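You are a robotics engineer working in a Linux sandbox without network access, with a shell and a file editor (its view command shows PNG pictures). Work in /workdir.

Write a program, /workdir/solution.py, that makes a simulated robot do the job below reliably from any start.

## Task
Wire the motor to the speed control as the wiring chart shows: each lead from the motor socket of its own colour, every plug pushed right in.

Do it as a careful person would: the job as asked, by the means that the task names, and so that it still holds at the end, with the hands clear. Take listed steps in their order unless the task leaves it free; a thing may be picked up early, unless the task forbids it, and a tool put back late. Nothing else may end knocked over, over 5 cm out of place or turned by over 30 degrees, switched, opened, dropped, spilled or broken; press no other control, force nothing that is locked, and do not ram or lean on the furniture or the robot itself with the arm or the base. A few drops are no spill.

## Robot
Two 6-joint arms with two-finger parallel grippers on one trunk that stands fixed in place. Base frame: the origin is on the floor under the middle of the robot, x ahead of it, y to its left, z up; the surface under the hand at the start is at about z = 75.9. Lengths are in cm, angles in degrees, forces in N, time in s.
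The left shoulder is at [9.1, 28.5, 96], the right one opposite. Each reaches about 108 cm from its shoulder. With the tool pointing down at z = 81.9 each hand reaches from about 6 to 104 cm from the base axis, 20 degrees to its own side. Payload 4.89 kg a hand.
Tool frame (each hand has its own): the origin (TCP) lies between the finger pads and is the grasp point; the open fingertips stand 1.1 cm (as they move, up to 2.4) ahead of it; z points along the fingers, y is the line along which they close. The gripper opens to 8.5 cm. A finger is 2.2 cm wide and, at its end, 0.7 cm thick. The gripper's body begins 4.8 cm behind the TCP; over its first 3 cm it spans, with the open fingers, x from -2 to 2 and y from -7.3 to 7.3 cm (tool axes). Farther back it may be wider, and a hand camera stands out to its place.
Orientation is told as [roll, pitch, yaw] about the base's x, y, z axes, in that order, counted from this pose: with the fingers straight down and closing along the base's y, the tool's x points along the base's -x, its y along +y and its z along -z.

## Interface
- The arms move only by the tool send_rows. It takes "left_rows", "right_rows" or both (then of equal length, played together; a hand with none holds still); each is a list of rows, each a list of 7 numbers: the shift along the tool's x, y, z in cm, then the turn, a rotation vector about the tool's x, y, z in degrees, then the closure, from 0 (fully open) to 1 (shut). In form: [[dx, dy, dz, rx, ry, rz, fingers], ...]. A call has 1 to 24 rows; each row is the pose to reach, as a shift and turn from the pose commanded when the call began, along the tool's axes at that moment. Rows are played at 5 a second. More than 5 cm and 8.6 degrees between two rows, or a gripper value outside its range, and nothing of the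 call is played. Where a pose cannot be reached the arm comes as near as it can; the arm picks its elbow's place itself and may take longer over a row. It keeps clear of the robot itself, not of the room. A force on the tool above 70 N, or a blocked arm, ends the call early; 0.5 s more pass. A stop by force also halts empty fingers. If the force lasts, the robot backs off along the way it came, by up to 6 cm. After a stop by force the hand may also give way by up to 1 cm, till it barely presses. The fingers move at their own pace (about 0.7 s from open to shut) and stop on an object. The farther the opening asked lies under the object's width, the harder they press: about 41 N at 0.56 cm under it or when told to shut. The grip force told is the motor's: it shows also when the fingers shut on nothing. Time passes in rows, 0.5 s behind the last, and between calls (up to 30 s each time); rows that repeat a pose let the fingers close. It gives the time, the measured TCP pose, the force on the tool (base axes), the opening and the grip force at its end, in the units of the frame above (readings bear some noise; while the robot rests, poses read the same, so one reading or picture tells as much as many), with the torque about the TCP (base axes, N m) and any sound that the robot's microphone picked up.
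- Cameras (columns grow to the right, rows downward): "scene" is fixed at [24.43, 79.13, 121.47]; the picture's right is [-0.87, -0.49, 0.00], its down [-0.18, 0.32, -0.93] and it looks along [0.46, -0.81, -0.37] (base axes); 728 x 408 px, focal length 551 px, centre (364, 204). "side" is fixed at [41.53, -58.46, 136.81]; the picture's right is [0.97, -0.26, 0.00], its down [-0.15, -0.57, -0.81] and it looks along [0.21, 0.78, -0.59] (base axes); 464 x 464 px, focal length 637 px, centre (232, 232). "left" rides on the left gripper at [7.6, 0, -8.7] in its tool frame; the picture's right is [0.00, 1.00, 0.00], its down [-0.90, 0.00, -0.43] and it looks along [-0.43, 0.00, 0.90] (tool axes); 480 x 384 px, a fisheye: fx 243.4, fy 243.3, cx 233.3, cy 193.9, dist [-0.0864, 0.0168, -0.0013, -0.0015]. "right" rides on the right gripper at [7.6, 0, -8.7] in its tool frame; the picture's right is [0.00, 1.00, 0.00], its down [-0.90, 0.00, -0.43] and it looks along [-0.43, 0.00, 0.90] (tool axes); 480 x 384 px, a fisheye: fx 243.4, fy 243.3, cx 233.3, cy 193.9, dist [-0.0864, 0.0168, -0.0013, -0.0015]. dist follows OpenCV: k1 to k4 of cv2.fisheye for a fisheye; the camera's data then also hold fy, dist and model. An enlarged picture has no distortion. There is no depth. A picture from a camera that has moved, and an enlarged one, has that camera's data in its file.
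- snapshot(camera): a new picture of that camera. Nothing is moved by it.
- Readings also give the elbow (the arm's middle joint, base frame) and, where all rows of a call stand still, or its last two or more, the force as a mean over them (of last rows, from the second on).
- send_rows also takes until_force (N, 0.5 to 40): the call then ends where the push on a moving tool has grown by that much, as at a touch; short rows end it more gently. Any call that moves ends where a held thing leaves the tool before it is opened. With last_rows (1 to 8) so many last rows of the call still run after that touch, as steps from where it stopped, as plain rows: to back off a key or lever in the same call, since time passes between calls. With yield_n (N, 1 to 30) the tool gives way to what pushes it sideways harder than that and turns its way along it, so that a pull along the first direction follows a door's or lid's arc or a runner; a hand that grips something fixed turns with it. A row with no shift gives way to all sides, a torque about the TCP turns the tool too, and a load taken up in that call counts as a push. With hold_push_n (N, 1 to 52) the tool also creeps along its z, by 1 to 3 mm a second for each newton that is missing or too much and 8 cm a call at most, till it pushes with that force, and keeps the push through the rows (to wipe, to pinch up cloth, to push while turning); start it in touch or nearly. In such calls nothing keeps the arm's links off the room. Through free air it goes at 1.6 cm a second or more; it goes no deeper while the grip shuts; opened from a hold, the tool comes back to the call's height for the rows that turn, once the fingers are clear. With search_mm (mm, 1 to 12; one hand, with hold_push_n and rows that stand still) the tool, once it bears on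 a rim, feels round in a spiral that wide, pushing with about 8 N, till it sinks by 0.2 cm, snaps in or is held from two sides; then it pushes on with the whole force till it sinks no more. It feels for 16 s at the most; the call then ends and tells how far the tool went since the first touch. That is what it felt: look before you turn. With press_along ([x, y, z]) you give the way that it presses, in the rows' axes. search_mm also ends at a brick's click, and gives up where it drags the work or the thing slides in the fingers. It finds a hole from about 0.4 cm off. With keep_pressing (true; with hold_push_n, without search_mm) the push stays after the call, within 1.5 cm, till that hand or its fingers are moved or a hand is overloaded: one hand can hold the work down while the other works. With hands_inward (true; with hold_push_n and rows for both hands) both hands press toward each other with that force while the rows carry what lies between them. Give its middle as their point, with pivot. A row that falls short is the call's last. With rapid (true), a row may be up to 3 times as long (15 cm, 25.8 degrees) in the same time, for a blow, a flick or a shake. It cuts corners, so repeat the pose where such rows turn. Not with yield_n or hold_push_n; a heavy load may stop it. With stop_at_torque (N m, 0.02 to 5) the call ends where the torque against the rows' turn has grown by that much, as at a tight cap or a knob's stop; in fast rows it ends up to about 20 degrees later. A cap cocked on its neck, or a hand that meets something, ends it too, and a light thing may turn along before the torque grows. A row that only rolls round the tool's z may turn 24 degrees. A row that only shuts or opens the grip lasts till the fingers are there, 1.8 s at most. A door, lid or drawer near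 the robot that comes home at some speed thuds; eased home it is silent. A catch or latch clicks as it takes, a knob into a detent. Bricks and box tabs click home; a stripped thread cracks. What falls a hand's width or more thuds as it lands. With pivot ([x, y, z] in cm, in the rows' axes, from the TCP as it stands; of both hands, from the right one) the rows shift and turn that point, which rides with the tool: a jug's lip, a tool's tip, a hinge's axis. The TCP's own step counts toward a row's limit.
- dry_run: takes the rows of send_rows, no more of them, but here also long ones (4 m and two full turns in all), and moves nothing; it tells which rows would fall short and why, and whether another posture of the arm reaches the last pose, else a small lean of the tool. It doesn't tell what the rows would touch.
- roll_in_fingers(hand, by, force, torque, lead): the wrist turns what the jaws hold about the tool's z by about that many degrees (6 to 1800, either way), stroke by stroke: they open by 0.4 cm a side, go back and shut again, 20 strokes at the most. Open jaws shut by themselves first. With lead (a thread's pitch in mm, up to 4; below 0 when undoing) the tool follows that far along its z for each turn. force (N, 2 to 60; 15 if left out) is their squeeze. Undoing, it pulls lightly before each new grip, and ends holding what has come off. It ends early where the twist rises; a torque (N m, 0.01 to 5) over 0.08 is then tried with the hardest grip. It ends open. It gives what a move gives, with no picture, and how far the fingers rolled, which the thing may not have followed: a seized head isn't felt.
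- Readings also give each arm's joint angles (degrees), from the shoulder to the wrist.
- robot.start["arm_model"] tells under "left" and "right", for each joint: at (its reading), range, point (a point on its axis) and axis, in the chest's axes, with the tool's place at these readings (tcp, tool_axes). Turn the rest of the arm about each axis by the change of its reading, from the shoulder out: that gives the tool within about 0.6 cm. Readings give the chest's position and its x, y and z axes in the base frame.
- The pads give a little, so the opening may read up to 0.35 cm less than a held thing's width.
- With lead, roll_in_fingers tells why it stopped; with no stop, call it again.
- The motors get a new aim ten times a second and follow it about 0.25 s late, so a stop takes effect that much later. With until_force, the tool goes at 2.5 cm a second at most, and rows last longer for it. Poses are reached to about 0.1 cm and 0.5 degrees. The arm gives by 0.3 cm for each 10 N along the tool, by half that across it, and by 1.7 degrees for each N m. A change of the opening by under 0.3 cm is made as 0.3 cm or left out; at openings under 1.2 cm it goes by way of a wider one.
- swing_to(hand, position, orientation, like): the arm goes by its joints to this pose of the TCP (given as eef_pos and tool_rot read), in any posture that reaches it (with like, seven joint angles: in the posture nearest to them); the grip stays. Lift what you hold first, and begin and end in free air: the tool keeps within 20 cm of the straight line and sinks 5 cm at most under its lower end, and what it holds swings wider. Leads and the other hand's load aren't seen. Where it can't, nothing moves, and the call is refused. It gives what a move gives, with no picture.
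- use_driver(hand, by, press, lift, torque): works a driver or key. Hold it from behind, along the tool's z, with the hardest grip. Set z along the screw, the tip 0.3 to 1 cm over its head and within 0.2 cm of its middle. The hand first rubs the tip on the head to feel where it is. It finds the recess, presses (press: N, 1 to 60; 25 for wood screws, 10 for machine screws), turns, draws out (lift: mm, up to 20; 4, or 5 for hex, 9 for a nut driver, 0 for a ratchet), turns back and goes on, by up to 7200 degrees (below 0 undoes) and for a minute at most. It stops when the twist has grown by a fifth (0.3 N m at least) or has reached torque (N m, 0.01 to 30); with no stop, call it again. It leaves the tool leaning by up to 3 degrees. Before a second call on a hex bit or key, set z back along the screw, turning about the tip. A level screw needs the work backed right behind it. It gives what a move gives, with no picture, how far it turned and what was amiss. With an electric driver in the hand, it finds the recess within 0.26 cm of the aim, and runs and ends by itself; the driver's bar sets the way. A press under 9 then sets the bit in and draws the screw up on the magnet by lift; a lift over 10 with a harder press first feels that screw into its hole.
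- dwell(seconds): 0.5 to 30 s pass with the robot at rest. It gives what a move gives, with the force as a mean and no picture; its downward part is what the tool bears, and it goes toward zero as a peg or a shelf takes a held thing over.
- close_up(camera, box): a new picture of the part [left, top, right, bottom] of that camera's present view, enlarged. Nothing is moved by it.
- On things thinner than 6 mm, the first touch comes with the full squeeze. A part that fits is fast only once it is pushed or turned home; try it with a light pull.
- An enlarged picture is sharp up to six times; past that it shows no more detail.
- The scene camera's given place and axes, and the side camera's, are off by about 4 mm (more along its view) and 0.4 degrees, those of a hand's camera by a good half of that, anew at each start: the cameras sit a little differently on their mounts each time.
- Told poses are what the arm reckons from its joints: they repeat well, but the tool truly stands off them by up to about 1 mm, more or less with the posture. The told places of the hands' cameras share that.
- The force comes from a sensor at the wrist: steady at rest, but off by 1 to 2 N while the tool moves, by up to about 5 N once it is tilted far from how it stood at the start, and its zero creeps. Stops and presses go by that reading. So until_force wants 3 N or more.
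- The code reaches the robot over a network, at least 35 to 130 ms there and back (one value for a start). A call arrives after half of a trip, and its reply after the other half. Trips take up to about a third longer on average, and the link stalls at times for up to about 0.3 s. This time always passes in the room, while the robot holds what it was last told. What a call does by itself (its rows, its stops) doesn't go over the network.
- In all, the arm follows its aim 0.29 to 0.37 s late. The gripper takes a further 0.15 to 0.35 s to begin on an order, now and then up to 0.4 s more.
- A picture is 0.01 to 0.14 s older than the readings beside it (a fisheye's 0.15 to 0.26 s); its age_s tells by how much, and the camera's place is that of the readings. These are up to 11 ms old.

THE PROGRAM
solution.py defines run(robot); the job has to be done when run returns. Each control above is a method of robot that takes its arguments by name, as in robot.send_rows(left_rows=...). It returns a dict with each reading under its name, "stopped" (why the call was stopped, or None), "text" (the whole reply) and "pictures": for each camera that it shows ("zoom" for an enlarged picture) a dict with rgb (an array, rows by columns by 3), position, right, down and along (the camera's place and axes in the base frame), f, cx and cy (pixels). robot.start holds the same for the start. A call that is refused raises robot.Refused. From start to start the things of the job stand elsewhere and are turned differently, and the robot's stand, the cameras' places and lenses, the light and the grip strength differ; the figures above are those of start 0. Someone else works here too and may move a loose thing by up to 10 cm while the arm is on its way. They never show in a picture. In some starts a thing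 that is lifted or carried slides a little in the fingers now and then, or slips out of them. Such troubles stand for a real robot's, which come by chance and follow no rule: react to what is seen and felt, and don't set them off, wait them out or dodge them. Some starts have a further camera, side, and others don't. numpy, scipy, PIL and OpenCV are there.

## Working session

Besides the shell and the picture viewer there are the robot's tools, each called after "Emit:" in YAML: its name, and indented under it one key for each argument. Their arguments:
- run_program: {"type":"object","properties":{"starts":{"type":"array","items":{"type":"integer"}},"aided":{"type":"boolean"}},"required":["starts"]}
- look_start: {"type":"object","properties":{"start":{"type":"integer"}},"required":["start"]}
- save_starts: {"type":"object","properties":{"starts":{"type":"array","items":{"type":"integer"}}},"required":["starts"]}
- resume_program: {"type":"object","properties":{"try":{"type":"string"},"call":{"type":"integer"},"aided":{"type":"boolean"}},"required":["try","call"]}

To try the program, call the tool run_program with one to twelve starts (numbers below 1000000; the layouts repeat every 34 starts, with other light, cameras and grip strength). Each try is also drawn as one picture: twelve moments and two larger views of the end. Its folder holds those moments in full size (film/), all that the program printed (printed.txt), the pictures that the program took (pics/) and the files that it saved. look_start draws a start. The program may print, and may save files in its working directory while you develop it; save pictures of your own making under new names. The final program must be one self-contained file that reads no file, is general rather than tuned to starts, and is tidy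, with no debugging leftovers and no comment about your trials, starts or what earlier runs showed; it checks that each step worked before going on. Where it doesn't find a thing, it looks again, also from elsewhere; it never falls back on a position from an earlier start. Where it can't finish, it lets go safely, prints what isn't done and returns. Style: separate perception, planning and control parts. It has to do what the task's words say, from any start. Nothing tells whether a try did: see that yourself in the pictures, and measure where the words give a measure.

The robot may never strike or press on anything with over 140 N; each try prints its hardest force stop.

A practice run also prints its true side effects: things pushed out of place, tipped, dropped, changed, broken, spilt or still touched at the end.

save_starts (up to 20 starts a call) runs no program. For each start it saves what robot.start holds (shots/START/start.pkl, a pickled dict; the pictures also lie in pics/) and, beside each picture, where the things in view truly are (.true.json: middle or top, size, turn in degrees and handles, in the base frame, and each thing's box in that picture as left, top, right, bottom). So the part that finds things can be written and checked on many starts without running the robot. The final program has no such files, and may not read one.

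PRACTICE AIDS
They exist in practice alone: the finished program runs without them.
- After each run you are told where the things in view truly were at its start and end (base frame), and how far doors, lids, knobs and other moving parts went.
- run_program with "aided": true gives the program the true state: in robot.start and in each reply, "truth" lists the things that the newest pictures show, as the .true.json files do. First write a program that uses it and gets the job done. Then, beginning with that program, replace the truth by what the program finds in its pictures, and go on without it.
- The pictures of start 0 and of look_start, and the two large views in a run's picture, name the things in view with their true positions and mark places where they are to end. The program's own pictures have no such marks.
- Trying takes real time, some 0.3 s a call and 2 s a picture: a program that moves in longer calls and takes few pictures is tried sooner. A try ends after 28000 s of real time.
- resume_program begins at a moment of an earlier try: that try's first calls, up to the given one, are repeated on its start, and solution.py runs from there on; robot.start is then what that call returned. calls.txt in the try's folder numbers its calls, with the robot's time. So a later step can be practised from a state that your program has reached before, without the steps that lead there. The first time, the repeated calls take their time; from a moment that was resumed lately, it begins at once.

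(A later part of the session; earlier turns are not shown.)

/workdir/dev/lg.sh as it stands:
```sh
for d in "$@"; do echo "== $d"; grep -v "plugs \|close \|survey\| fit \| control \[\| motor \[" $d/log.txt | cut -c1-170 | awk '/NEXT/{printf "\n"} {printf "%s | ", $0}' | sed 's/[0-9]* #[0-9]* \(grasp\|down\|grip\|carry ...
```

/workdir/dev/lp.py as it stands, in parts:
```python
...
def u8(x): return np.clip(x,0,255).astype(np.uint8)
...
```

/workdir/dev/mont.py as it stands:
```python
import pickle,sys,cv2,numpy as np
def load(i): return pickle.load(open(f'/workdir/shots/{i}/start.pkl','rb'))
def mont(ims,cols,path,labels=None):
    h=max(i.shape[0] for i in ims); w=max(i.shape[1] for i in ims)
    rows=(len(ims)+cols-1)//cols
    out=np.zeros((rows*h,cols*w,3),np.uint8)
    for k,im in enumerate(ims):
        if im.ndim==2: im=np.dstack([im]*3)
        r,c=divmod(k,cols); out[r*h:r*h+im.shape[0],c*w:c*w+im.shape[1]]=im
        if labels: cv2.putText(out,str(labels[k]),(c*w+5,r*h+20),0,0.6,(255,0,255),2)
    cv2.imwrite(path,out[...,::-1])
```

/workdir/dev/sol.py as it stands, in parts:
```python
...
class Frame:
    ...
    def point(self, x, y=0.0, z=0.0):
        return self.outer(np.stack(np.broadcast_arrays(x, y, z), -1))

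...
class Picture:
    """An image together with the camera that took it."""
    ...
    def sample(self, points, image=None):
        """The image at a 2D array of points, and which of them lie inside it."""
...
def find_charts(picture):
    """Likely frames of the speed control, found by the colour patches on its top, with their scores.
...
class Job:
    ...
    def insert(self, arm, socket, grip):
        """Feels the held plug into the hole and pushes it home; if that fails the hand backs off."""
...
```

```bash
cd /workdir; cat src/60_plan.py src/70_arm.py
```

```text
# The gripper's outline as (height over the fingertips, half its width, how far it stands out beyond a pad).
GRIPPER_OUTLINE = np.array([(0, 1.1, 0.65), (0.6, 1.1, 0.7), (0.9, 1.1, 1.25), (3.6, 1.1, 1.3), (3.9, 1.55, 2.0),
                            (4.3, 1.55, 2.7), (5.2, 1.55, 3.3), (7.0, 1.55, 4.1), (7.3, 2.0, 4.3), (9.3, 2.0, 5.4),
                            (10.0, 3.8, 5.4), (27.0, 4.5, 4.0)])
OVER_CORDS = 0.47


@dataclass
class Socket:
    """Its frame lies in the mouth of the hole, with x into the box."""
    box: str
    colour: str
    frame: Frame
    filled: bool = False
    tries: int = 0

    @property
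    def seat(self):
        """Where a plug is when it is pushed right in."""
        return self.frame.moved(-BODY_HALF_LENGTH)

    def depth_of(self, plug):
        """How far the pin of a plug with this frame is past the mouth."""
        return self.seat.inner(plug.origin)[0] + PIN_LENGTH


@dataclass
class Grasp:
    """The hand comes down `entry` cm before its place and slides back to it; `grip` is the plug in the hand."""
    hand: Frame
    grip: Frame
    opening: float
    cost: float
    entry: float = 0.0

    @property
    def way_in(self):
        landing = self.hand.moved(self.entry)
        return [landing.moved(0, 0, 7.3), landing, self.hand]


def fixtures(boxes):
    """The boxes, and beside them the motor with its shaft and the test booth."""
    control, motor = boxes["control"], boxes["motor"]
    return [*(Block(box, (0, BOX_DEPTH), (-BOX_HALF_WIDTH, BOX_HALF_WIDTH), (0, BOX_HEIGHT)) for box in boxes.values()),
            Block(motor, (0.6, 10), (-20.6, -11.4), (0, 9.5)), Block(motor, (-1.8, 1), (-16.7, -15.4), (4.4, 5.6)),
            Block(control, (8.5, 40), (11, 70), (0, 50))]


def plug_solid(frame):
    """A plug's body with its sleeve."""
    return Block(frame, (-BODY_HALF_LENGTH - SLEEVE_LENGTH, BODY_HALF_LENGTH),
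                 *[(-BODY_HALF_WIDTH, BODY_HALF_WIDTH)] * 2)


def gripper_points(opening):
    """Points all over the outside of the gripper and its camera, in the hand's frame."""
    height = np.concatenate([np.arange(0, 10, 0.35), np.arange(10, 27, 1.5)])[:, None, None]
    width, out = (np.interp(height, GRIPPER_OUTLINE[:, 0], GRIPPER_OUTLINE[:, k]) for k in (1, 2))
    across = np.array([-1, -0.5, -1e-3, 1e-3, 0.5, 1])
    points = np.stack(np.broadcast_arrays(np.linspace(-1, 1, 5)[:, None] * width,
                                          across * out + np.sign(across) * opening / 2, height - FINGER_REACH), -1)
    camera = list(itertools.product((-10.5, -7.5, -4.5), (-2.5, 0, 2.5), (CAMERA_ABOVE - 1.5,)))
    return np.vstack([points.reshape(-1, 3), camera])


def clearance(hand, opening, solids):
    points = hand.outer(gripper_points(opening))
    return min((solid.distance(points) for solid in solids), default=np.inf)


def holding_pose(plug, grip):
    """The hand pose that puts a plug in this place, if it is held as `grip` in the hand's frame."""
    return plug.holding(grip.inverse())


def grip_of(about=0.0, lean=0.0, offset=-0.25, depth=BODY_HALF_WIDTH - OVER_CORDS):
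    """A plug in the frame of a hand that is turned about it and leans forward.

    The fingertips are `offset` before the plug's middle and `depth` under it.
    """
    return Frame(np.array([-offset, 0, depth - FINGER_REACH]), turn("y", lean) @ turn("z", -about))


def side_grasps(plug, least_lean, view):
    """Ways to take a lying plug by its sides; a hand that rolls or leans gets nearer to a box."""
    approaches = [(lean, 0) for lean in (0, 6, 12, 24)] + [(0, entry) for entry in (2.0, 3.5, -2.5)]
    for about, roll, offset, opening, (lean, entry) in itertools.product(
            (0, 180), (0, 7, -7, 14, -14, 20, -20), (-0.25, 0.1, -0.7), (2.4, 1.9), approaches):
        corner = [opening / 2 + 0.62, FINGER_HALF_WIDTH - offset] @ np.sin(np.radians([abs(roll), lean]))
        if corner > 0.75:
            continue
        grip = grip_of(about, lean, offset, min(BODY_HALF_WIDTH - OVER_CORDS, 0.55 - corner))
        hand = holding_pose(Frame(plug.frame.origin, plug.frame.axes @ turn("x", roll)), grip)
        cost = (about / 20 + (roll / 10) ** 2 + (lean / 11) ** 2 + 4 * (lean < least_lean)
                + abs(offset + 0.25) + (2.4 - opening) + cords_in_the_way(plug, hand.moved(entry), opening, view))
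        if entry:
            cost += 1.2 + 0.1 * abs(entry) + 0.5 * (entry < 0)
        yield Grasp(hand, grip, opening, cost, entry)


def end_grasps(plug):
    """Ways to pinch the two ends of a plug's body, over its pin and sleeve: good enough to shift it."""
    for about, askew, lean, offset in itertools.product((90, -90), (0, 5, -5, 11, -11), (0, 7, 14, 21, 28),
                                                        (0, -0.3, -0.55, -0.8, -1.05)):
        if (FINGER_HALF_WIDTH - offset) * np.sin(np.radians(lean)) < 0.75:
            grip = grip_of(about, lean, offset, -0.12)
            hand = holding_pose(Frame(plug.frame.origin, plug.frame.axes @ turn("z", askew)), grip)
            yield Grasp(hand, grip, 3.8, 7 + (askew / 4.5) ** 2 + (lean / 20) ** 2 + 2 * offset ** 2)


def plan_grasp(plug, reach, solids, view, least_lean, tries):
    """The best way to take a lying plug, or None; after several tries other ways get their turn."""
    chance, scatter = np.random.default_rng(tries), np.clip(1.5 * (tries - 1), 0, 6)
    options = [*end_grasps(plug), *side_grasps(plug, least_lean, view)]
    for grasp in options:
        grasp.cost += chance.uniform(0, scatter) + 20 * (tries % 5 == 4 and grasp.grip.axes[0, 0] > 0.5)
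    for grasp in sorted(options, key=lambda grasp: grasp.cost):
        if all(reach.allows(pose) and clearance(pose, grasp.opening, solids) > 0.12 for pose in grasp.way_in[::-1]):
            return grasp
    return None


def cords_in_the_way(plug, hand, opening, view):
    """A cost for other leads' cords that lie between the pads or under the fingertips."""
    others = [colour for colour in COLOURS if colour != plug.colour]
    along = np.linspace(-1.3, 1.3, 14)[:, None]
    over = view.strength(others, hand.point(along, np.linspace(-0.5, 0.5, 6), -FINGER_REACH))
    beside = np.linspace(0.9, opening / 2 + 0.7, 6)
    under = view.strength(others, hand.point(along, np.concatenate([beside, -beside]), -FINGER_REACH))
    return 20 * float(over.mean()) + float(under.mean())


def lean_to_reach(reach, socket):
    """How far the hand has to lean forward to get a plug to this socket; None if it is too far off."""
    for lean, spare in ((0, 0.8), (6, 0.8), (12, 0.0)):
        if all(reach.allows(holding_pose(socket.seat.moved(0, 0, z), grip_of(lean=lean)), spare) for z in (0, 1)):
            return lean
    return None


def can_insert(reach, socket, grip, solids):
    """Whether a plug that sits in the hand like this can be pushed home."""
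    hand = holding_pose(socket.seat, grip)
    tips = grip.inner([0, 0, -FINGER_REACH])
    return (grip.axes[0, 0] > 0.94 and socket.frame.axes[:, 0] @ hand.axes[:, 2] < 0.11
            and tips[0] > -1.7 and tips[2] < 0.3 and reach.allows(hand) and clearance(hand, 1.3, solids) > 0.05)


def pair_up(plugs, sockets):
    """Gives each loose plug an empty socket of its colour, so that the two ends of a lead do not cross."""
    pairs = []
    for colour in COLOURS:
        empty = [s for s in sockets if s.colour == colour and not s.filled]
        loose = [p for p in plugs if p.colour == colour][:len(empty)]
        if loose:
            apart = [[np.sum((p.frame.origin - s.frame.origin) ** 2) for s in empty] for p in loose]
            pairs += [(loose[i], empty[j]) for i, j in zip(*linear_sum_assignment(apart))]
    return pairs


def hindrance(socket, plug, sockets):
    """How much a filled socket and the cord that arches out of it get in the way of taking a plug."""
    partner = next(s for s in sockets if s.colour == socket.colour and s is not socket)
    sideways = socket.frame.inner(partner.frame.origin)[1]
    share = np.linspace(0, 1, 15)
    arch = socket.frame.point(-4 - 10 * np.sin(share * np.pi / 2), sideways / 2 * share ** 2.5)
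    nearness = np.exp(-(np.linalg.norm((arch - plug.frame.origin)[:, :2], axis=1) / 2.8) ** 2) * (1 - 0.6 * share)
    x, y, _ = socket.frame.inner(plug.frame.origin)
    overhang = ramp(x, -8.0, -6.5) * (1 - ramp(abs(y), *((3.9, 5.0) if x > -4.0 else (2.3, 3.6))))
    # A plug may yet be swept toward the box when the other end of its lead is moved.
    adrift = socket.colour != plug.colour and not any(s.filled for s in sockets if s.colour == plug.colour)
    risk = adrift * ramp(x, -10.0, -6.0) * (1 - ramp(abs(y), 5.0, 9.0))
    return float(3 * nearness.max() + 10 * overhang + 2 * risk)


def next_pair(pairs, sockets):
    """The plug and socket to begin with, so that what is plugged in hinders the rest least."""
    count = len(pairs)
    cost = np.array([[hindrance(socket, plug, sockets) for plug, _ in pairs] for _, socket in pairs])
    for i, j in itertools.product(range(count), repeat=2):
        # Other things being equal, the leads next to the boxes come first, and those that fail wait.
        (plug, socket), (later_plug, later_socket) = pairs[i], pairs[j]
        nearer = (later_plug.frame.origin - plug.frame.origin) @ socket.frame.axes[:, 0] > 0
        cost[i, j] += 0.1 * nearer + 2.0 * max(socket.tries - later_socket.tries - 3, 0)
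    best = {(): (0.0, None)}
    for size in range(1, count + 1):
        for group in itertools.combinations(range(count), size):
            rests = [(first, tuple(k for k in group if k != first)) for first in group]
            best[group] = min((cost[first, list(rest)].sum() + best[rest][0], first) for first, rest in rests)
    return pairs[best[tuple(range(count))][1]]


def free_spots(plug, bench, view):
    """Places to lay a plug down with its pin not toward the robot, the best first.

    A good place is clear of other leads, near, and does not push or pull the plug's own cord.
    """
    yaw = bench.yaw + np.clip(wrap(plug.frame.yaw - bench.yaw), -90, 90)
    others = [colour for colour in COLOURS if colour != plug.colour]
    body, around = (np.meshgrid(np.linspace(-2.4, 2.8, 18), np.linspace(-half, half, 10)) for half in (0.9, 1.9))
    options = []
    for x, y in itertools.product(np.arange(-16, -5.9, 0.5), np.arange(-24, 25, 1.5)):
        spot = Frame.level(bench.point(x, bench.inner(plug.frame.origin)[1] + y, BODY_HALF_WIDTH), yaw)
        under, beside = (view.strength(others, spot.point(*part)).mean() for part in (body, around))
        way = np.linalg.norm(spot.origin - plug.frame.origin)
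        options.append((25 * under + 5 * beside + 0.08 * way + 0.2 * abs(y), spot))
    return [spot for _, spot in sorted(options, key=lambda option: option[0])]


# ======================================================================================
# Control
# ======================================================================================

SAFE_Z, CARRY_Z = BENCH_Z + 13.0, BENCH_Z + 9.8
MAX_TRIES = 36
# Places (sideways, up) to try the pin at, and the steps (push, pitch) of rocking it in.
PROBES = ((0, 0.04), (0, 0.18), (0, -0.1), (0, 0.32), (0.15, 0.08), (-0.15, 0.08), (0, -0.25))
ROCKING = ((0.4, 0), (0.8, -1.2), (0.85, -2.5), (0.85, -3.8), (0.85, -2), (0.85, 0), (0.85, 2), (0.85, 3.8),
           (0.85, 2), (0.85, 0), (0.65, 0))


class Arm:
    """One arm with its gripper and camera."""

    def __init__(self, robot, side):
        self.robot, self.side, self.reading = robot, side, robot.start
        chest = Frame(np.array(robot.start["chest position"]), np.array(robot.start["chest axes"]).T)
        self.reach = Reach(robot.start["arm_model"][side], chest)
        self.lens = Picture(robot.start["pictures"][side])
        self.mount = self.pose.relative(self.lens.frame)
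        self.mount_error = np.zeros(6)
        self.closure = 1 - min(self.opening / FULL_OPENING, 1.0)
        self.sightings, self.sounds = [], ""

    @property
    def pose(self):
        return Frame(np.array(self.reading[self.side + "_eef_pos"]),
                     turn("xyz", self.reading[self.side + "_tool_rot"]))

    @property
    def force(self):
        return np.array(self.reading[self.side + "_wrist_force"])

    @property
    def opening(self):
        return self.reading[self.side + "_grip_width"]

    def hears(self, sound):
        """Whether this sound was heard since it was last asked for."""
        heard, self.sounds = sound in self.sounds, self.sounds.replace(sound, "")
        return heard

    def _listen(self, reply):
        self.sounds += "".join(line for line in reply["text"].splitlines() if line.startswith("heard"))
        return reply

    def _steps(self, start, goal, step):
        """Poses from start to goal; the wrist turns the way that its range allows."""
        yaw = wrap(goal.yaw - start.yaw)
        twist = self.reach.twist(goal) - self.reach.twist(start)
        yaw += 360 * round((twist - yaw) / 360)
        lean = turn("z", -start.yaw) @ start.axes
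        change = Rotation.from_matrix(lean.T @ turn("z", -goal.yaw) @ goal.axes).as_rotvec()
        angle = abs(yaw) + np.degrees(np.linalg.norm(change))
        count = int(max(np.linalg.norm(goal.origin - start.origin) / step, angle / 7.5)) + 1
        return [Frame(self.reach.round_shoulder(start.origin, goal.origin, t),
                      turn("z", start.yaw + t * yaw) @ lean @ Rotation.from_rotvec(t * change).as_matrix())
                for t in np.arange(1, count + 1) / count]

    def _path(self, goals, step):
        path = [self.pose]
        for goal in goals:
            path += self._steps(path[-1], goal, step)
        return path

    def _rows(self, start, poses):
        local = [start.relative(pose) for pose in poses]
        return {self.side + "_rows": [
            [*(TOOL_IN_HAND @ p.origin).tolist(),
             *(TOOL_IN_HAND @ Rotation.from_matrix(p.axes).as_rotvec(degrees=True)).tolist(),
             float(self.closure)] for p in local]}

    def move(self, *goals, step=3.5, settle=0, **options):
        """Goes through the poses, `step` cm a row; tells whether nothing stopped it."""
        path = self._path(goals, step)
        path += [path[-1]] * settle
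        for first in range(0, len(path) - 1, 22):
            rows = self._rows(path[first], path[first + 1:first + 23])
            self.reading = self._listen(self.robot.send_rows(**rows, **options))
            if self.reading["stopped"]:
                return False
        return True

    def go(self, *goals, **options):
        """Like move, through free air; tells whether the hand got there."""
        return self.move(*goals, **options) and self.is_at(goals[-1])

    def travel(self, goal, **options):
        """Goes to a pose by a way that keeps the fingers over everything on the bench."""
        ways = [pose.shifted(UP * (SAFE_Z - pose.origin[2])) for pose in (self.pose, goal) if pose.origin[2] < SAFE_Z - 0.5]
        return self.go(*ways, goal, **options)

    def park(self):
        rest = Frame.level([38, np.copysign(38, self.reach.shoulder[1]), BENCH_Z + 30], 0)
        if not self.is_at(rest):
            self.travel(rest)

    def is_at(self, goal):
        miss = self.pose.relative(goal)
        return np.linalg.norm(miss.origin) < 0.5 and Rotation.from_matrix(miss.axes).magnitude() < 0.04

    def open_to(self, opening):
        """Sets the opening that the fingers take with the next move."""
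        self.closure = 1 - opening / FULL_OPENING

    def grip(self, opening):
        self.open_to(opening)
        self.move(self.pose, settle=2)

    def release(self, opening=None):
        """Opens the fingers a little and draws the hand back."""
        self.grip(opening or max(self.opening + 0.9 * (self.closure == 1), 2.2))
        self.go(self.pose.moved(0, 0, 7))

    @property
    def holds_plug(self):
        """Whether the shut fingers stand as far apart as a plug is wide or long."""
        return self.closure == 1 and (abs(self.opening - 2 * BODY_HALF_WIDTH) < 0.2
                                      or abs(self.opening - 2 * BODY_HALF_LENGTH) < 0.35)

    def look(self, points):
        """An enlarged picture that shows these points, with the camera's corrected place."""
        local = self.pose.holding(self.mount).inner(np.reshape(points, (-1, 3)))
        slopes = np.clip(local[:, :2] / np.maximum(local[:, 2:], 1.0), -1.3, 1.3)
        low, high = slopes.min(0), slopes.max(0)
        corners = self.lens.pixels(np.array([[x, y, 1.0] for x in (low[0], high[0]) for y in (low[1], high[1])]))
        size = self.lens.rgb.shape[1::-1]
        top_left = np.clip(corners.min(0), 0, np.subtract(size, 40))
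        bottom_right = np.clip(corners.max(0), top_left + 40, size)
        box = [int(round(v)) for v in (*top_left, *bottom_right)]
        picture = Picture(self._listen(self.robot.close_up(camera=self.side, box=box))["pictures"]["zoom"])
        picture.told = picture.frame
        picture.frame = remounted(picture.told, self.mount_error)
        return picture
```

```bash
cd /workdir; sh dev/lg.sh runs/015_start12 | cut -c1-330; cat dev/lp.py dev/show.py dev/log.py; ls runs/015_start12 | head -100
```

```text
== runs/015_start12

29 #9 NEXT  [red -1.6 5.9 87 0.83] control 0 | grasp left [3.8 7.12 0 <[0 0 -2.52]|[7.0 0 90]>] | down [-0.04 0.04 -0.05] | grip 3.0 34.3 | spot <[-13.5 7.32 0.65]|[0 0 85.96]> | 
61 #13 NEXT  [blu -7.1 -26.4 -90 1.04] motor 0 | grasp left [2.4 0.16 0 <[0.25 0 -2.22]|[0 0 0]>] | down [-0.11 -0.02 -0.02] | grip 1.32 34.8 | held [-0.14 -0.05 -0.01 -0.16] 1.15 | hole -0.02 1.18 | probe 0 0.04 [0.42 -0.03 -0.02] | push 1.34 True | 
110 #21 NEXT  [whi -13.2 -20.2 -90 0.79] motor 0 | grasp right [2.4 0.16 0 <[0.25 0 -2.22]|[0 0 0]>] | down [-0.03 -0.06 0] | grip 1.32 35.3 | held [0.19 -0.09 0.05 0.43] 0.92 | hole -0.02 1.29 | probe 0 0.04 [0.58 -0.06 0] | push 1.32 True | 
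148 #27 NEXT  [red -4.8 -31.8 -85 0.86] motor 0 | grasp right [2.4 0.49 0 <[0.25 0 -2.22]|[-7.0 0 0]>] | down [-0.01 0 0] | grip 1.35 34.2 | held [-0.16 -0.07 -0.01 -0.41] 1.09 | hole -0.04 1.17 | probe 0 0.04 [0.6 -0.02 -0.03] | push 1.37 True | 
187 #33 NEXT  [bla -10.1 -31.6 -88 0.85] motor 0 | grasp right [2.4 0 0 <[0.25 0 -2.22]|[0 0 0]>] | down [-0.03 -0.05 -0.02] | grip 1.27 34.4 | held [-0.26 -0.06 -0.03 -0.47] 1.18 | hole -0.02 1.12 | probe 0 0.04 [0.57 -0.03 -0.02] | push 1.28 True | 
225 #39 NEXT  [bla -10.4 6.8 71 0.98] control 0 | grasp right [2.4 0.16 0 <[0.25 0 -2.22]|[0 0 0]>] | down [-0.01 0.01 0] | grip 1.27 34.5 | held [0.07 -0.03 0.02 -0.99] 1.18 | hole 0 1.26 | probe 0 0.04 [0.46 0 0.05] | push 1.41 True | 
270 #45 NEXT  [yel -14.1 2.7 89 0.97] control 0 | grasp right [2.4 0.19 0 <[0.25 0 -2.22]|[0 0 0]>] | down [0.03 0.08 -0.02] | grip 1.27 34.7 | held [0.03 -0.04 0 -6.4] 1.13 | held [0.03 -0.02 -0.01 -6.54] 1.11 | held [0.02 -0.02 -0.01 -6.49] 1.1 | spot <[-7.0 2.51 0.65]|[0 0 87.95]> | 
321 #56 NEXT  [yel -6.8 3.2 60 1.09] control 1 | grasp left [2.4 0 0 <[0.25 0 -2.22]|[0 0 0]>] | down [-0.01 0.02 0] | grip 1.32 34.7 | held [0.01 -0.04 -0.01 -0.01] 1.14 | hole -0.01 1.23 | probe 0 0.04 [0.59 0 0.02] | push 1.34 True | 
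374 #66 NEXT  [whi -3.8 11.9 58 0.77] control 0 | grasp left [2.4 0.49 0 <[0.25 0 -2.22]|[7.0 0 0]>] | down [0.02 -0.03 -0.07] | grip 1.35 34.6 | held [-0.04 -0.04 -0.01 -0.39] 0.81 | hole 0 1.29 | probe 0 0.04 [0.46 -0.02 0.02] | push 1.38 True | 
429 #76 NEXT  [blu -6.3 14.6 67 0.98] control 0 | grasp left [2.4 0 0 <[0.25 0 -2.22]|[0 0 0]>] | down [0 -0.03 -0.02] | grip 1.32 34.8 | held [0.05 -0.05 0 -0.56] 1.1 | hole -0.01 1.26 | probe 0 0.04 [0.46 -0.04 0.01] | push 1.39 True | 
482 #86 NEXT  [yel -16.2 -35.1 -82 1.0] motor 0 | grasp right [2.4 0 0 <[0.25 0 -2.22]|[0 0 0]>] | down [-0.01 0.03 0.06] | grip 1.32 34.7 | held [-0.15 -0.08 -0.03 -0.18] 1.14 | hole -0.03 1.24 | probe 0 0.04 [0.58 -0.05 -0.03] | push 1.33 True | 
import sys,pickle,glob,cv2,numpy as np,importlib
sys.path.insert(0,'/workdir/dev')
import sol
from sol import *
from mont import mont,load
def lp(f):
    d=pickle.load(open(f,'rb'))
    p=Picture.__new__(Picture); p.rgb=d['rgb'].astype(np.float32); p.frame=Frame(d['origin'],d['axes']); p.told=Frame(*d['told']); p.focal=d['focal']; p.centre=d['centre']; p.dist=None
    p.hand=Frame(*d['hand']); p.d=d; p.boxes={k:Frame(*v) for k,v in d['boxes'].items()}
    return p
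def u8(x): return np.clip(x,0,255).astype(np.uint8)
COL={'red':(255,0,0),'blue':(0,0,255),'yellow':(255,200,0),'black':(0,160,0),'white':(255,0,255)}
def draw_view(v,plugs,sc=1):
    im=u8(v.flat).copy(); im[~v.seen]//=2
    im=cv2.resize(im,None,fx=sc,fy=sc,interpolation=cv2.INTER_CUBIC)
    def px(P): return np.round((((v.frame.inner(P)[...,:2]-v.corner)/v.step+0.5)*sc-0.5)[...,::-1]*16).astype(np.int32)
    for p in plugs:
        cv2.polylines(im,[px(p.frame.point([-1.5,1.5,1.5,-1.5],[-.85,-.85,.85,.85]))],True,COL[p.colour],1,cv2.LINE_AA,4)
        cv2.polylines(im,[px(p.frame.point([2.9,3.6]))],False,COL[p.colour],1,cv2.LINE_AA,4)
    return im
import sys,pickle,glob,cv2,numpy as np
sys.path.insert(0,'/workdir/dev')
from mont import mont
# show.py run cols scale names...
run=sys.argv[1]; cols=int(sys.argv[2]); sc=float(sys.argv[3])
ims=[];lab=[]
for n in sys.argv[4:]:
    for f in sorted(glob.glob(f'{run}/{n}')):
        if f.endswith('.pkl'):
            d=pickle.load(open(f,'rb'))
            im=d['rgb'] if 'rgb' in d else list(d['pictures'].values())[0]['rgb']
        else: im=cv2.imread(f)[...,::-1]
        ims.append(cv2.resize(im,None,fx=sc,fy=sc,interpolation=cv2.INTER_AREA if sc<1 else cv2.INTER_CUBIC)); lab.append(f.split('/')[-1][:-4])
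mont(ims,cols,'/workdir/v/a.png',lab)
import pickle as _pk, sys as _sys, time as _time
_N=[0]; _JOB=[None]; _LAST=[None]
def _fmt(v):
    if isinstance(v,Job): return ''
    if isinstance(v,(float,np.floating)): return '%.2f'%v
    if isinstance(v,Plug):
        b=_JOB[0].bench; return '%s %.1f %.1f %d %.2f'%(v.colour[:3],*b.inner(v.frame.origin)[:2],wrap(v.frame.yaw-b.yaw),v.score)
    if isinstance(v,Frame): return '<%s|%s>'%(_fmt(v.origin),_fmt(Rotation.from_matrix(v.axes).as_euler('xyz',degrees=True)))
    if isinstance(v,(list,tuple,np.ndarray)): return '['+('; ' if len(v) and isinstance(v[0],Plug) else ' ').join(_fmt(x) for x in v)+']'
    return str(v)[:110]
_F=open('log.txt','w')
def log(*a):
    t=max(x.reading.get('t',0) for x in _JOB[0].arms)
    _F.write('%d #%d '%(t,_N[0]-1)+' '.join(_fmt(x) for x in a)+'\n'); _F.flush()
_init=Job.__init__
def _init2(self,robot):
    _JOB[0]=self
    class R:
        start=robot.start; Refused=robot.Refused
        def __getattr__(s,n):
            def f(**k):
                r=getattr(robot,n)(**k); _LAST[0]=r
                if n not in('close_up','snapshot'):
                    L=[l[:160] for l in r['text'].splitlines() if l.startswith('heard') or 'leant' in l or 'short' in l or 'blocked' in l or 'left the' in l]
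                    if L: log('  !',*L)
                return r
            return f
    _init(self,R())
Job.__init__=_init2
_look=Arm.look
def _look2(self,points):
    p=_look(self,points); f=_sys._getframe(1)
    if f.f_code.co_name.startswith('<'): f=f.f_back
    tag=f.f_code.co_name; J=_JOB[0]; note={}
    while f is not None:
        for k,v in f.f_locals.items():
            if k in note: continue
            if k=='grip' and isinstance(v,Frame): note[k]=(v.origin,v.axes)
            if k=='socket' and isinstance(v,Socket): note[k]=(v.colour,v.frame.origin,v.frame.axes)
            if k=='plug' and isinstance(v,Plug): note[k]=(v.colour,v.frame.origin,v.frame.axes)
        f=f.f_back
    d=dict(rgb=p.rgb.astype(np.uint8),origin=p.frame.origin,axes=p.frame.axes,told=(p.told.origin,p.told.axes),focal=p.focal,centre=p.centre,hand=(self.pose.origin,self.pose.axes),side=self.side,
           boxes={k:(b.origin,b.axes) for k,b in J.boxes.items()},points=np.array(points),note=note,t=self.reading.get('t'),opening=self.opening,truth=_LAST[0].get('truth'),
           sockets=[(s.box,s.colour,s.frame.origin,s.frame.axes,s.filled) for s in J.sockets])
    _pk.dump(d,open('%03d_%s.pkl'%(_N[0],tag),'wb')); _N[0]+=1
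    return p
Arm.look=_look2
000_find_boxes.pkl
001_survey.pkl
002_survey.pkl
003_survey.pkl
004_survey.pkl
005_survey.pkl
006_survey.pkl
007_find_plugs.pkl
008_find_plugs.pkl
009_find_plugs.pkl
010_look_closely.pkl
011_find_plugs.pkl
012_find_plugs.pkl
013_find_plugs.pkl
014_look_closely.pkl
015_check_grip.pkl
016_look_at_hole.pkl
017_find_plugs.pkl
018_find_plugs.pkl
019_find_plugs.pkl
020_find_plugs.pkl
021_find_plugs.pkl
022_look_closely.pkl
023_check_grip.pkl
024_look_at_hole.pkl
025_find_plugs.pkl
026_find_plugs.pkl
027_find_plugs.pkl
028_look_closely.pkl
029_check_grip.pkl
030_look_at_hole.pkl
031_find_plugs.pkl
032_find_plugs.pkl
033_find_plugs.pkl
034_look_closely.pkl
035_check_grip.pkl
036_look_at_hole.pkl
037_find_plugs.pkl
038_find_plugs.pkl
039_find_plugs.pkl
040_look_closely.pkl
041_check_grip.pkl
042_look_at_hole.pkl
043_find_plugs.pkl
044_find_plugs.pkl
045_find_plugs.pkl
046_look_closely.pkl
047_check_grip.pkl
048_check_grip.pkl
049_check_grip.pkl
050_find_plugs.pkl
051_find_plugs.pkl
052_find_plugs.pkl
053_find_plugs.pkl
054_find_plugs.pkl
055_find_plugs.pkl
056_find_plugs.pkl
057_look_closely.pkl
058_check_grip.pkl
059_look_at_hole.pkl
060_find_plugs.pkl
061_find_plugs.pkl
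062_find_plugs.pkl
063_find_plugs.pkl
064_find_plugs.pkl
065_find_plugs.pkl
066_find_plugs.pkl
067_look_closely.pkl
068_check_grip.pkl
069_look_at_hole.pkl
070_find_plugs.pkl
071_find_plugs.pkl
072_find_plugs.pkl
073_find_plugs.pkl
074_find_plugs.pkl
075_find_plugs.pkl
076_find_plugs.pkl
077_look_closely.pkl
078_check_grip.pkl
079_look_at_hole.pkl
080_find_plugs.pkl
081_find_plugs.pkl
082_find_plugs.pkl
083_find_plugs.pkl
084_find_plugs.pkl
085_find_plugs.pkl
086_find_plugs.pkl
087_look_closely.pkl
088_check_grip.pkl
089_look_at_hole.pkl
090_find_plugs.pkl
091_find_plugs.pkl
092_find_plugs.pkl
093_find_plugs.pkl
094_find_plugs.pkl
095_find_plugs.pkl
096_find_plugs.pkl
calls.txt
film
film.png
```

```bash
cd /workdir; grep -n "plugs\|NEXT\|spot\|close" runs/015_start12/log.txt | cut -c1-330; python3 dev/show.py runs/015_start12 6 0.55 '00[789]*.pkl' '01[123]*.pkl' '01[789]*.pkl' '02[567]*.pkl' '03[123789]*.pkl'
```

```text
11:29 #9 plugs  [yel -14.1 -38.1 -89 1.05; blu -7.1 -26.4 -90 1.04; blu -6.3 14.7 88 1.00; bla -10.4 9.2 88 0.98; yel -14.1 2.7 90 0.93; bla -10.1 -31.6 -89 0.92; red -1.6 5.9 87 0.83; red -5.1 -34.8 -93 0.82; whi -1.3 17.9 90 0.73; whi -13.2 -19.9 80 0.67; bla -5.3 -49.5 -2 0.54; bla -18.3 -49.3 -178 0.52]
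12:29 #9 NEXT  [red -1.6 5.9 87 0.83] control 0
13:38 #10 close  [red -1.6 5.8 85 0.92; red -1.8 8.1 95 0.41]
17:47 #10 spot <[-13.50 7.32 0.65]|[0.00 0.00 85.96]>
19:61 #13 plugs  [yel -14.1 -38.4 -89 1.09; bla -10.1 -31.6 -89 1.08; blu -6.6 14.6 88 1.04; blu -7.1 -26.4 -90 1.04; red -4.8 -32.2 -88 1.01; bla -10.5 9.2 88 1.01; red -14.4 7.4 108 0.99; yel -14.1 2.4 90 0.87; whi -1.6 17.7 89 0.80; whi -13.4 -20.7 -97 0.68; bla -5.3 -49.5 -5 0.65; bla -18.0 -49.5 -173 0.53; bla -20.0 3.0 -86
20:61 #13 NEXT  [blu -7.1 -26.4 -90 1.04] motor 0
21:68 #14 close  [blu -7.1 -26.4 -91 1.10; bla -10.0 -31.1 90 0.97; whi -13.8 -20.5 -79 0.86; red -5.0 -31.4 92 0.67; bla -10.1 -28.9 95 0.40]
32:102 #19 plugs  [blu -6.2 15.0 79 1.11; yel -14.1 -38.4 -89 1.10; red -14.6 7.7 110 1.09; bla -9.9 -31.8 -89 1.03; bla -10.5 9.0 87 1.01; red -4.8 -31.9 -87 0.93; yel -14.1 2.4 88 0.87; whi -1.5 17.7 90 0.74; bla -5.0 -49.5 8 0.65; whi -13.4 -20.7 -92 0.60; bla -18.3 -49.6 -172 0.53]
33:110 #21 plugs  [blu -6.2 15.0 79 1.11; yel -14.1 -38.4 -89 1.10; red -14.6 7.7 110 1.09; bla -9.9 -31.8 -89 1.03; red -4.8 -31.8 -89 1.02; bla -10.5 9.0 87 1.01; yel -14.1 2.4 88 0.87; whi -13.2 -20.2 -90 0.79; whi -1.5 17.7 90 0.74; bla -5.0 -49.5 8 0.65; bla -18.3 -49.6 -172 0.53]
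34:110 #21 NEXT  [whi -13.2 -20.2 -90 0.79] motor 0
35:115 #22 close  [whi -13.5 -20.4 -97 0.69; bla -20.1 -21.7 78 0.40; bla -20.0 -26.3 71 0.40]
46:148 #27 plugs  [red -14.6 8.0 110 1.04; blu -5.9 15.3 77 0.95; yel -14.1 -38.1 -88 0.93; bla -10.3 9.3 87 0.92; yel -14.0 2.7 88 0.91; bla -10.1 -31.6 -89 0.90; red -4.8 -31.8 -85 0.86; whi -3.4 12.3 59 0.80; bla -18.3 -49.3 -179 0.51]
47:148 #27 NEXT  [red -4.8 -31.8 -85 0.86] motor 0
48:153 #28 close  [bla -10.0 -31.7 -86 1.06; red -4.8 -31.8 -84 1.02]
59:187 #33 plugs  [yel -14.1 2.7 90 1.02; blu -6.0 15.2 71 0.99; yel -14.1 -38.1 -88 0.96; red -14.4 9.3 117 0.95; bla -10.3 9.3 87 0.90; bla -10.1 -31.6 -88 0.85; whi -3.4 12.3 59 0.81; bla -5.1 -49.5 -1 0.58; bla -18.3 -49.5 -174 0.53]
60:187 #33 NEXT  [bla -10.1 -31.6 -88 0.85] motor 0
61:192 #34 close  [bla -10.0 -31.7 -88 1.01; yel -14.3 -37.5 83 0.73]
72:225 #39 plugs  [blu -5.9 15.3 69 1.09; bla -10.4 6.8 71 0.98; yel -14.1 -38.1 -88 0.96; red -14.4 9.9 105 0.88; yel -14.1 2.6 89 0.82; whi -3.4 12.3 58 0.80; bla -18.5 -49.5 -174 0.53; bla -5.1 -49.5 -1 0.52]
73:225 #39 NEXT  [bla -10.4 6.8 71 0.98] control 0
74:233 #40 close  [bla -10.4 6.7 71 0.95; red -14.5 9.8 103 0.95; yel -14.3 2.3 83 0.85; whi -4.2 11.5 60 0.59]
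85:270 #45 plugs  [yel -14.1 2.7 89 0.97; blu -6.0 15.3 63 0.93; yel -14.3 -38.1 -87 0.91; red -15.0 10.1 86 0.84; whi -3.6 12.2 57 0.75]
86:270 #45 NEXT  [yel -14.1 2.7 89 0.97] control 0
87:275 #46 close  [yel -14.1 2.5 87 0.95; red -15.2 9.1 -88 0.67]
97:294 #49 spot <[-7.00 2.51 0.65]|[0.00 0.00 87.95]>
99:310 #52 plugs  [yel -6.8 3.2 60 1.09; yel -15.9 -34.8 -70 1.01; blu -6.1 14.9 66 0.91; whi -3.6 12.2 57 0.75]
100:313 #54 plugs  [yel -6.8 3.2 60 1.09; yel -15.9 -34.8 -70 1.01; blu -6.1 14.9 66 0.91; whi -3.6 12.2 57 0.75]
101:321 #56 plugs  [yel -6.8 3.2 60 1.09; yel -15.9 -34.8 -70 1.01; blu -6.3 14.6 67 0.93; whi -3.8 12.0 58 0.81]
102:321 #56 NEXT  [yel -6.8 3.2 60 1.09] control 1
103:325 #57 close  [yel -6.9 3.0 59 1.12]
114:358 #62 plugs  [yel -16.2 -35.1 -82 1.01; blu -6.3 14.7 67 0.93; whi -3.7 12.2 57 0.76]
115:366 #64 plugs  [yel -16.2 -35.1 -82 1.01; blu -6.3 14.7 67 0.93; whi -3.7 12.2 57 0.76]
116:374 #66 plugs  [yel -16.2 -35.1 -82 1.01; blu -6.3 14.6 67 1.00; whi -3.8 11.9 58 0.77]
117:374 #66 NEXT  [whi -3.8 11.9 58 0.77] control 0
118:379 #67 close  [blu -6.3 14.7 61 0.99; whi -3.9 11.9 54 0.75]
129:414 #72 plugs  [yel -16.2 -35.1 -82 0.98; blu -6.3 14.7 67 0.96]
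130:422 #74 plugs  [yel -16.2 -35.1 -82 0.98; blu -6.3 14.7 67 0.96]
131:429 #76 plugs  [yel -16.2 -35.1 -82 0.98; blu -6.3 14.6 67 0.98]
132:429 #76 NEXT  [blu -6.3 14.6 67 0.98] control 0
133:433 #77 close  [blu -6.3 14.4 65 0.95]
144:467 #82 plugs  [yel -16.2 -35.1 -82 1.00]
145:475 #84 plugs  [yel -16.2 -35.1 -82 1.00]
146:482 #86 plugs  [yel -16.2 -35.1 -82 1.00]
147:482 #86 NEXT  [yel -16.2 -35.1 -82 1.00] motor 0
148:489 #87 close  [yel -16.3 -34.9 -82 1.07]
159:522 #92 plugs  []
160:525 #94 plugs  []
161:532 #96 plugs  []
```

View /workdir/v/a.png

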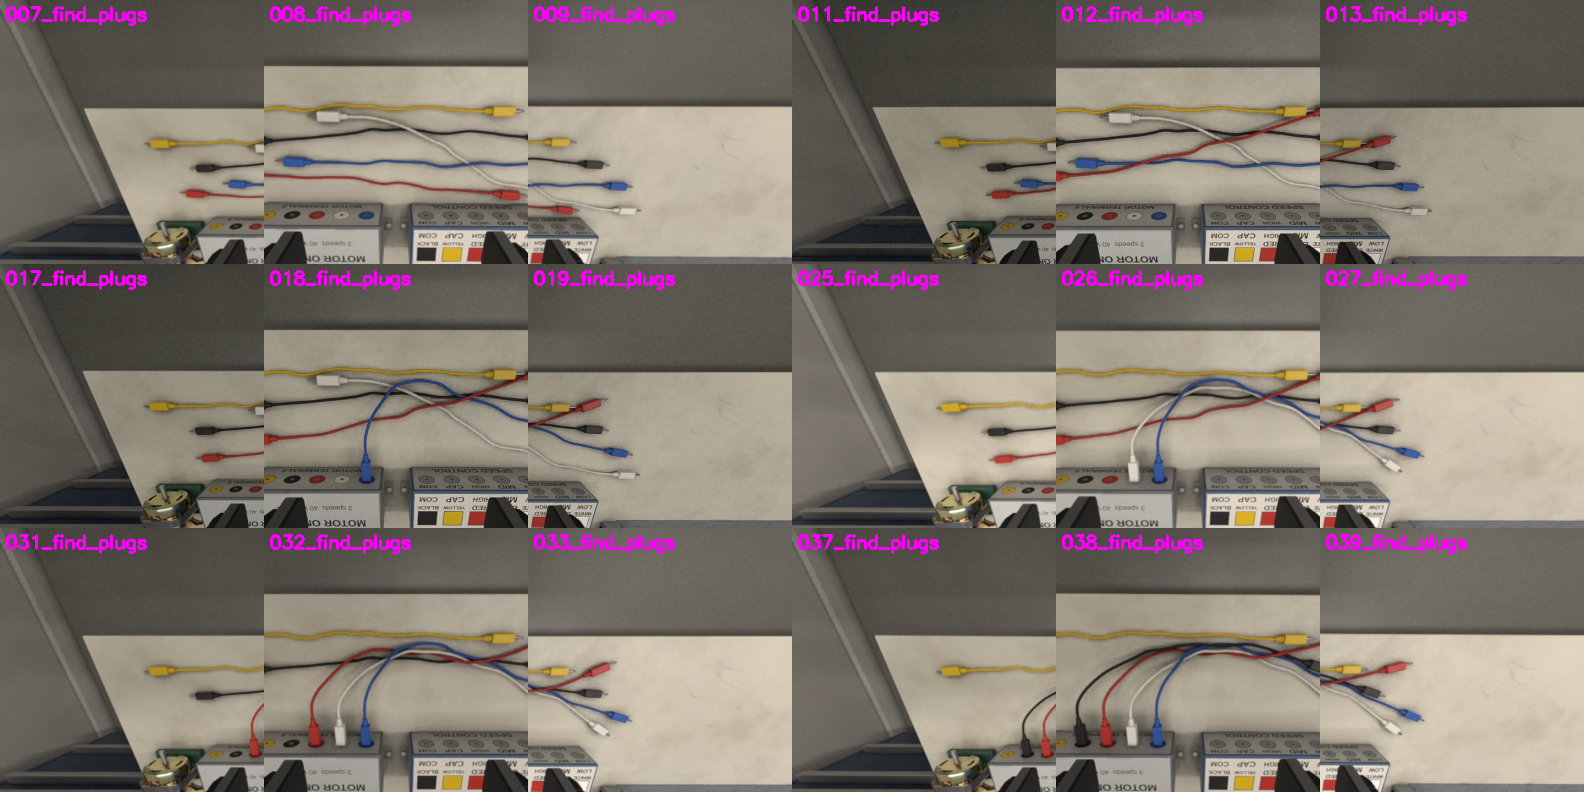

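```bash
cd /workdir; rm -f v/a.png; python3 dev/show.py runs/015_start12 5 0.66 '04[045679]*.pkl' '05[126]*.pkl' '09[1-6]*.pkl'; sed -n 85,101p runs/015_start12/log.txt | cut -c1-200
```

```text
270 #45 plugs  [yel -14.1 2.7 89 0.97; blu -6.0 15.3 63 0.93; yel -14.3 -38.1 -87 0.91; red -15.0 10.1 86 0.84; whi -3.6 12.2 57 0.75]
270 #45 NEXT  [yel -14.1 2.7 89 0.97] control 0
275 #46 close  [yel -14.1 2.5 87 0.95; red -15.2 9.1 -88 0.67]
275 #46 grasp right [2.40 0.19 0 <[0.25 0.00 -2.22]|[0.00 0.00 0.00]>]
281 #46 down [0.03 0.08 -0.02] False
283 #46 grip 1.27 34.70
290 #46 carry True 1.27 None
290 #47 held [0.03 -0.04 -0.00 -6.40] 1.13
292 #47 carry True 1.27 None
292 #48 held [0.03 -0.02 -0.01 -6.54] 1.11
294 #48 carry True 1.27 None
294 #49 held [0.02 -0.02 -0.01 -6.49] 1.10
294 #49 spot <[-7.00 2.51 0.65]|[0.00 0.00 87.95]>
301 #49 carry True 1.32 None
310 #52 plugs  [yel -6.8 3.2 60 1.09; yel -15.9 -34.8 -70 1.01; blu -6.1 14.9 66 0.91; whi -3.6 12.2 57 0.75]
313 #54 plugs  [yel -6.8 3.2 60 1.09; yel -15.9 -34.8 -70 1.01; blu -6.1 14.9 66 0.91; whi -3.6 12.2 57 0.75]
321 #56 plugs  [yel -6.8 3.2 60 1.09; yel -15.9 -34.8 -70 1.01; blu -6.3 14.6 67 0.93; whi -3.8 12.0 58 0.81]
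```

View /workdir/v/a.png

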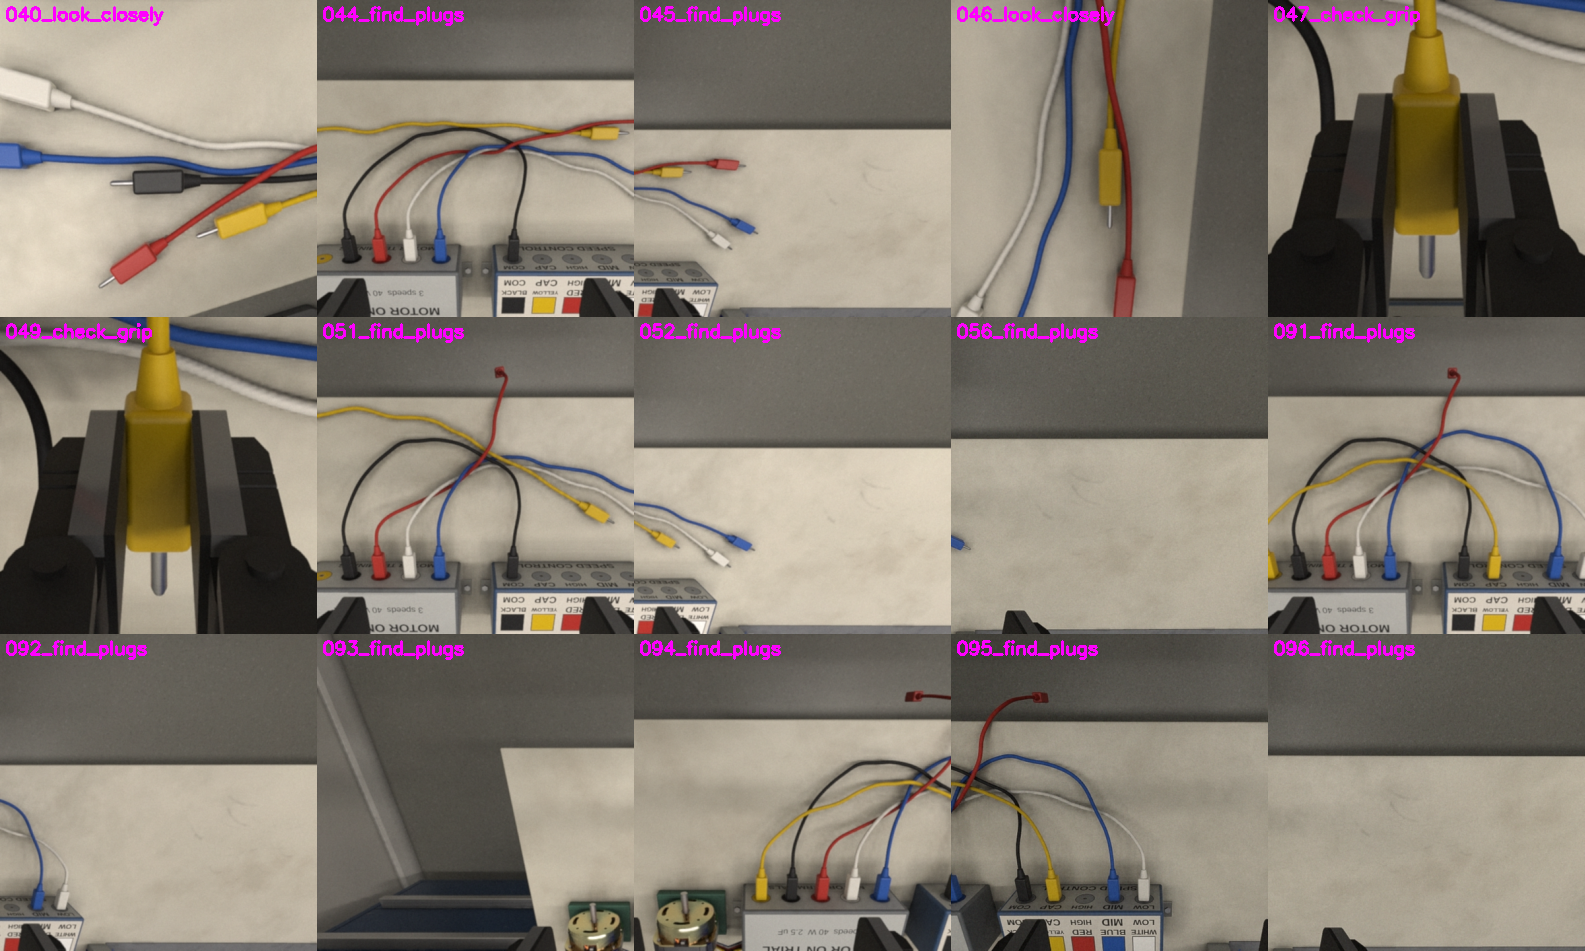

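```bash
cd /workdir; cat dev/truth.py; cat > /tmp/b.py <<'E'
import sys; sys.path.insert(0,'/workdir/dev')
from lp import *
import truth
ims=[]
for i in (0,3,4,9,12,17,20,23):
    S=pickle.load(open(f'/workdir/shots/{i}/start.pkl','rb'))
    P=Picture(S['pictures']['scene'])
    f=sorted([x for d in S['pictures'].values() for x in find_charts(Picture(d))],key=lambda x:-x[0])[0][1]
    x,y=np.meshgrid(np.arange(40,-30,-.4),np.arange(100,-70,-.4),indexing='ij')
    im,ins=P.sample(f.point(x,y)); im=u8(im*ins[...,None])
    for yy in range(-60,100,20): cv2.line(im,(int((100-yy)/.4),0),(int((100-yy)/.4),8),(255,0,255),1); cv2.putText(im,str(yy),(int((100-yy)/.4),18),0,.35,(255,0,255))
    for xx in (-20,0,20): cv2.line(im,(0,int((40-xx)/.4)),(12,int((40-xx)/.4)),(255,0,255),1)
    ims.append(im); print(i,f.origin.round(1),round(f.yaw))
mont(ims,3,'/workdir/v/a.png')
E
rm -f v/a.png; python3 /tmp/b.py
```

```text
import json,glob,pickle,numpy as np
def things(i):
    d={}
    for f in glob.glob(f'/workdir/shots/{i}/pics/*.true.json'):
        for t in json.load(open(f))['things']: d[(t['name'],tuple(t['centre']))]=t
    return d
def bench(i):
    c=pickle.load(open('/workdir/dev/charts.pkl','rb'))[i]['side']
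    yaw=round(c[1]/45)*45
    o=c[0].copy()
    if yaw==0: o[0]=round((o[0]-0.3-77.5)/5)*5+77.5; o[1]=round((o[1]-19.5)/5)*5+19.5
    else: o[:2]-=0.5*np.array([np.cos(np.radians(yaw)),np.sin(np.radians(yaw))])
    return o,yaw
0 [77.2 19.4 75.9] 0
3 [71.7 20.5 75.9] 0
4 [ 61.8 -40.5  75.9] -46
9 [47.9 55.1 75.9] 46
12 [77.7 14.6 75.9] -1
17 [82.4  4.7 75.9] 0
20 [82.1 19.6 75.9] 0
23 [82.5 14.2 75.9] -1
```

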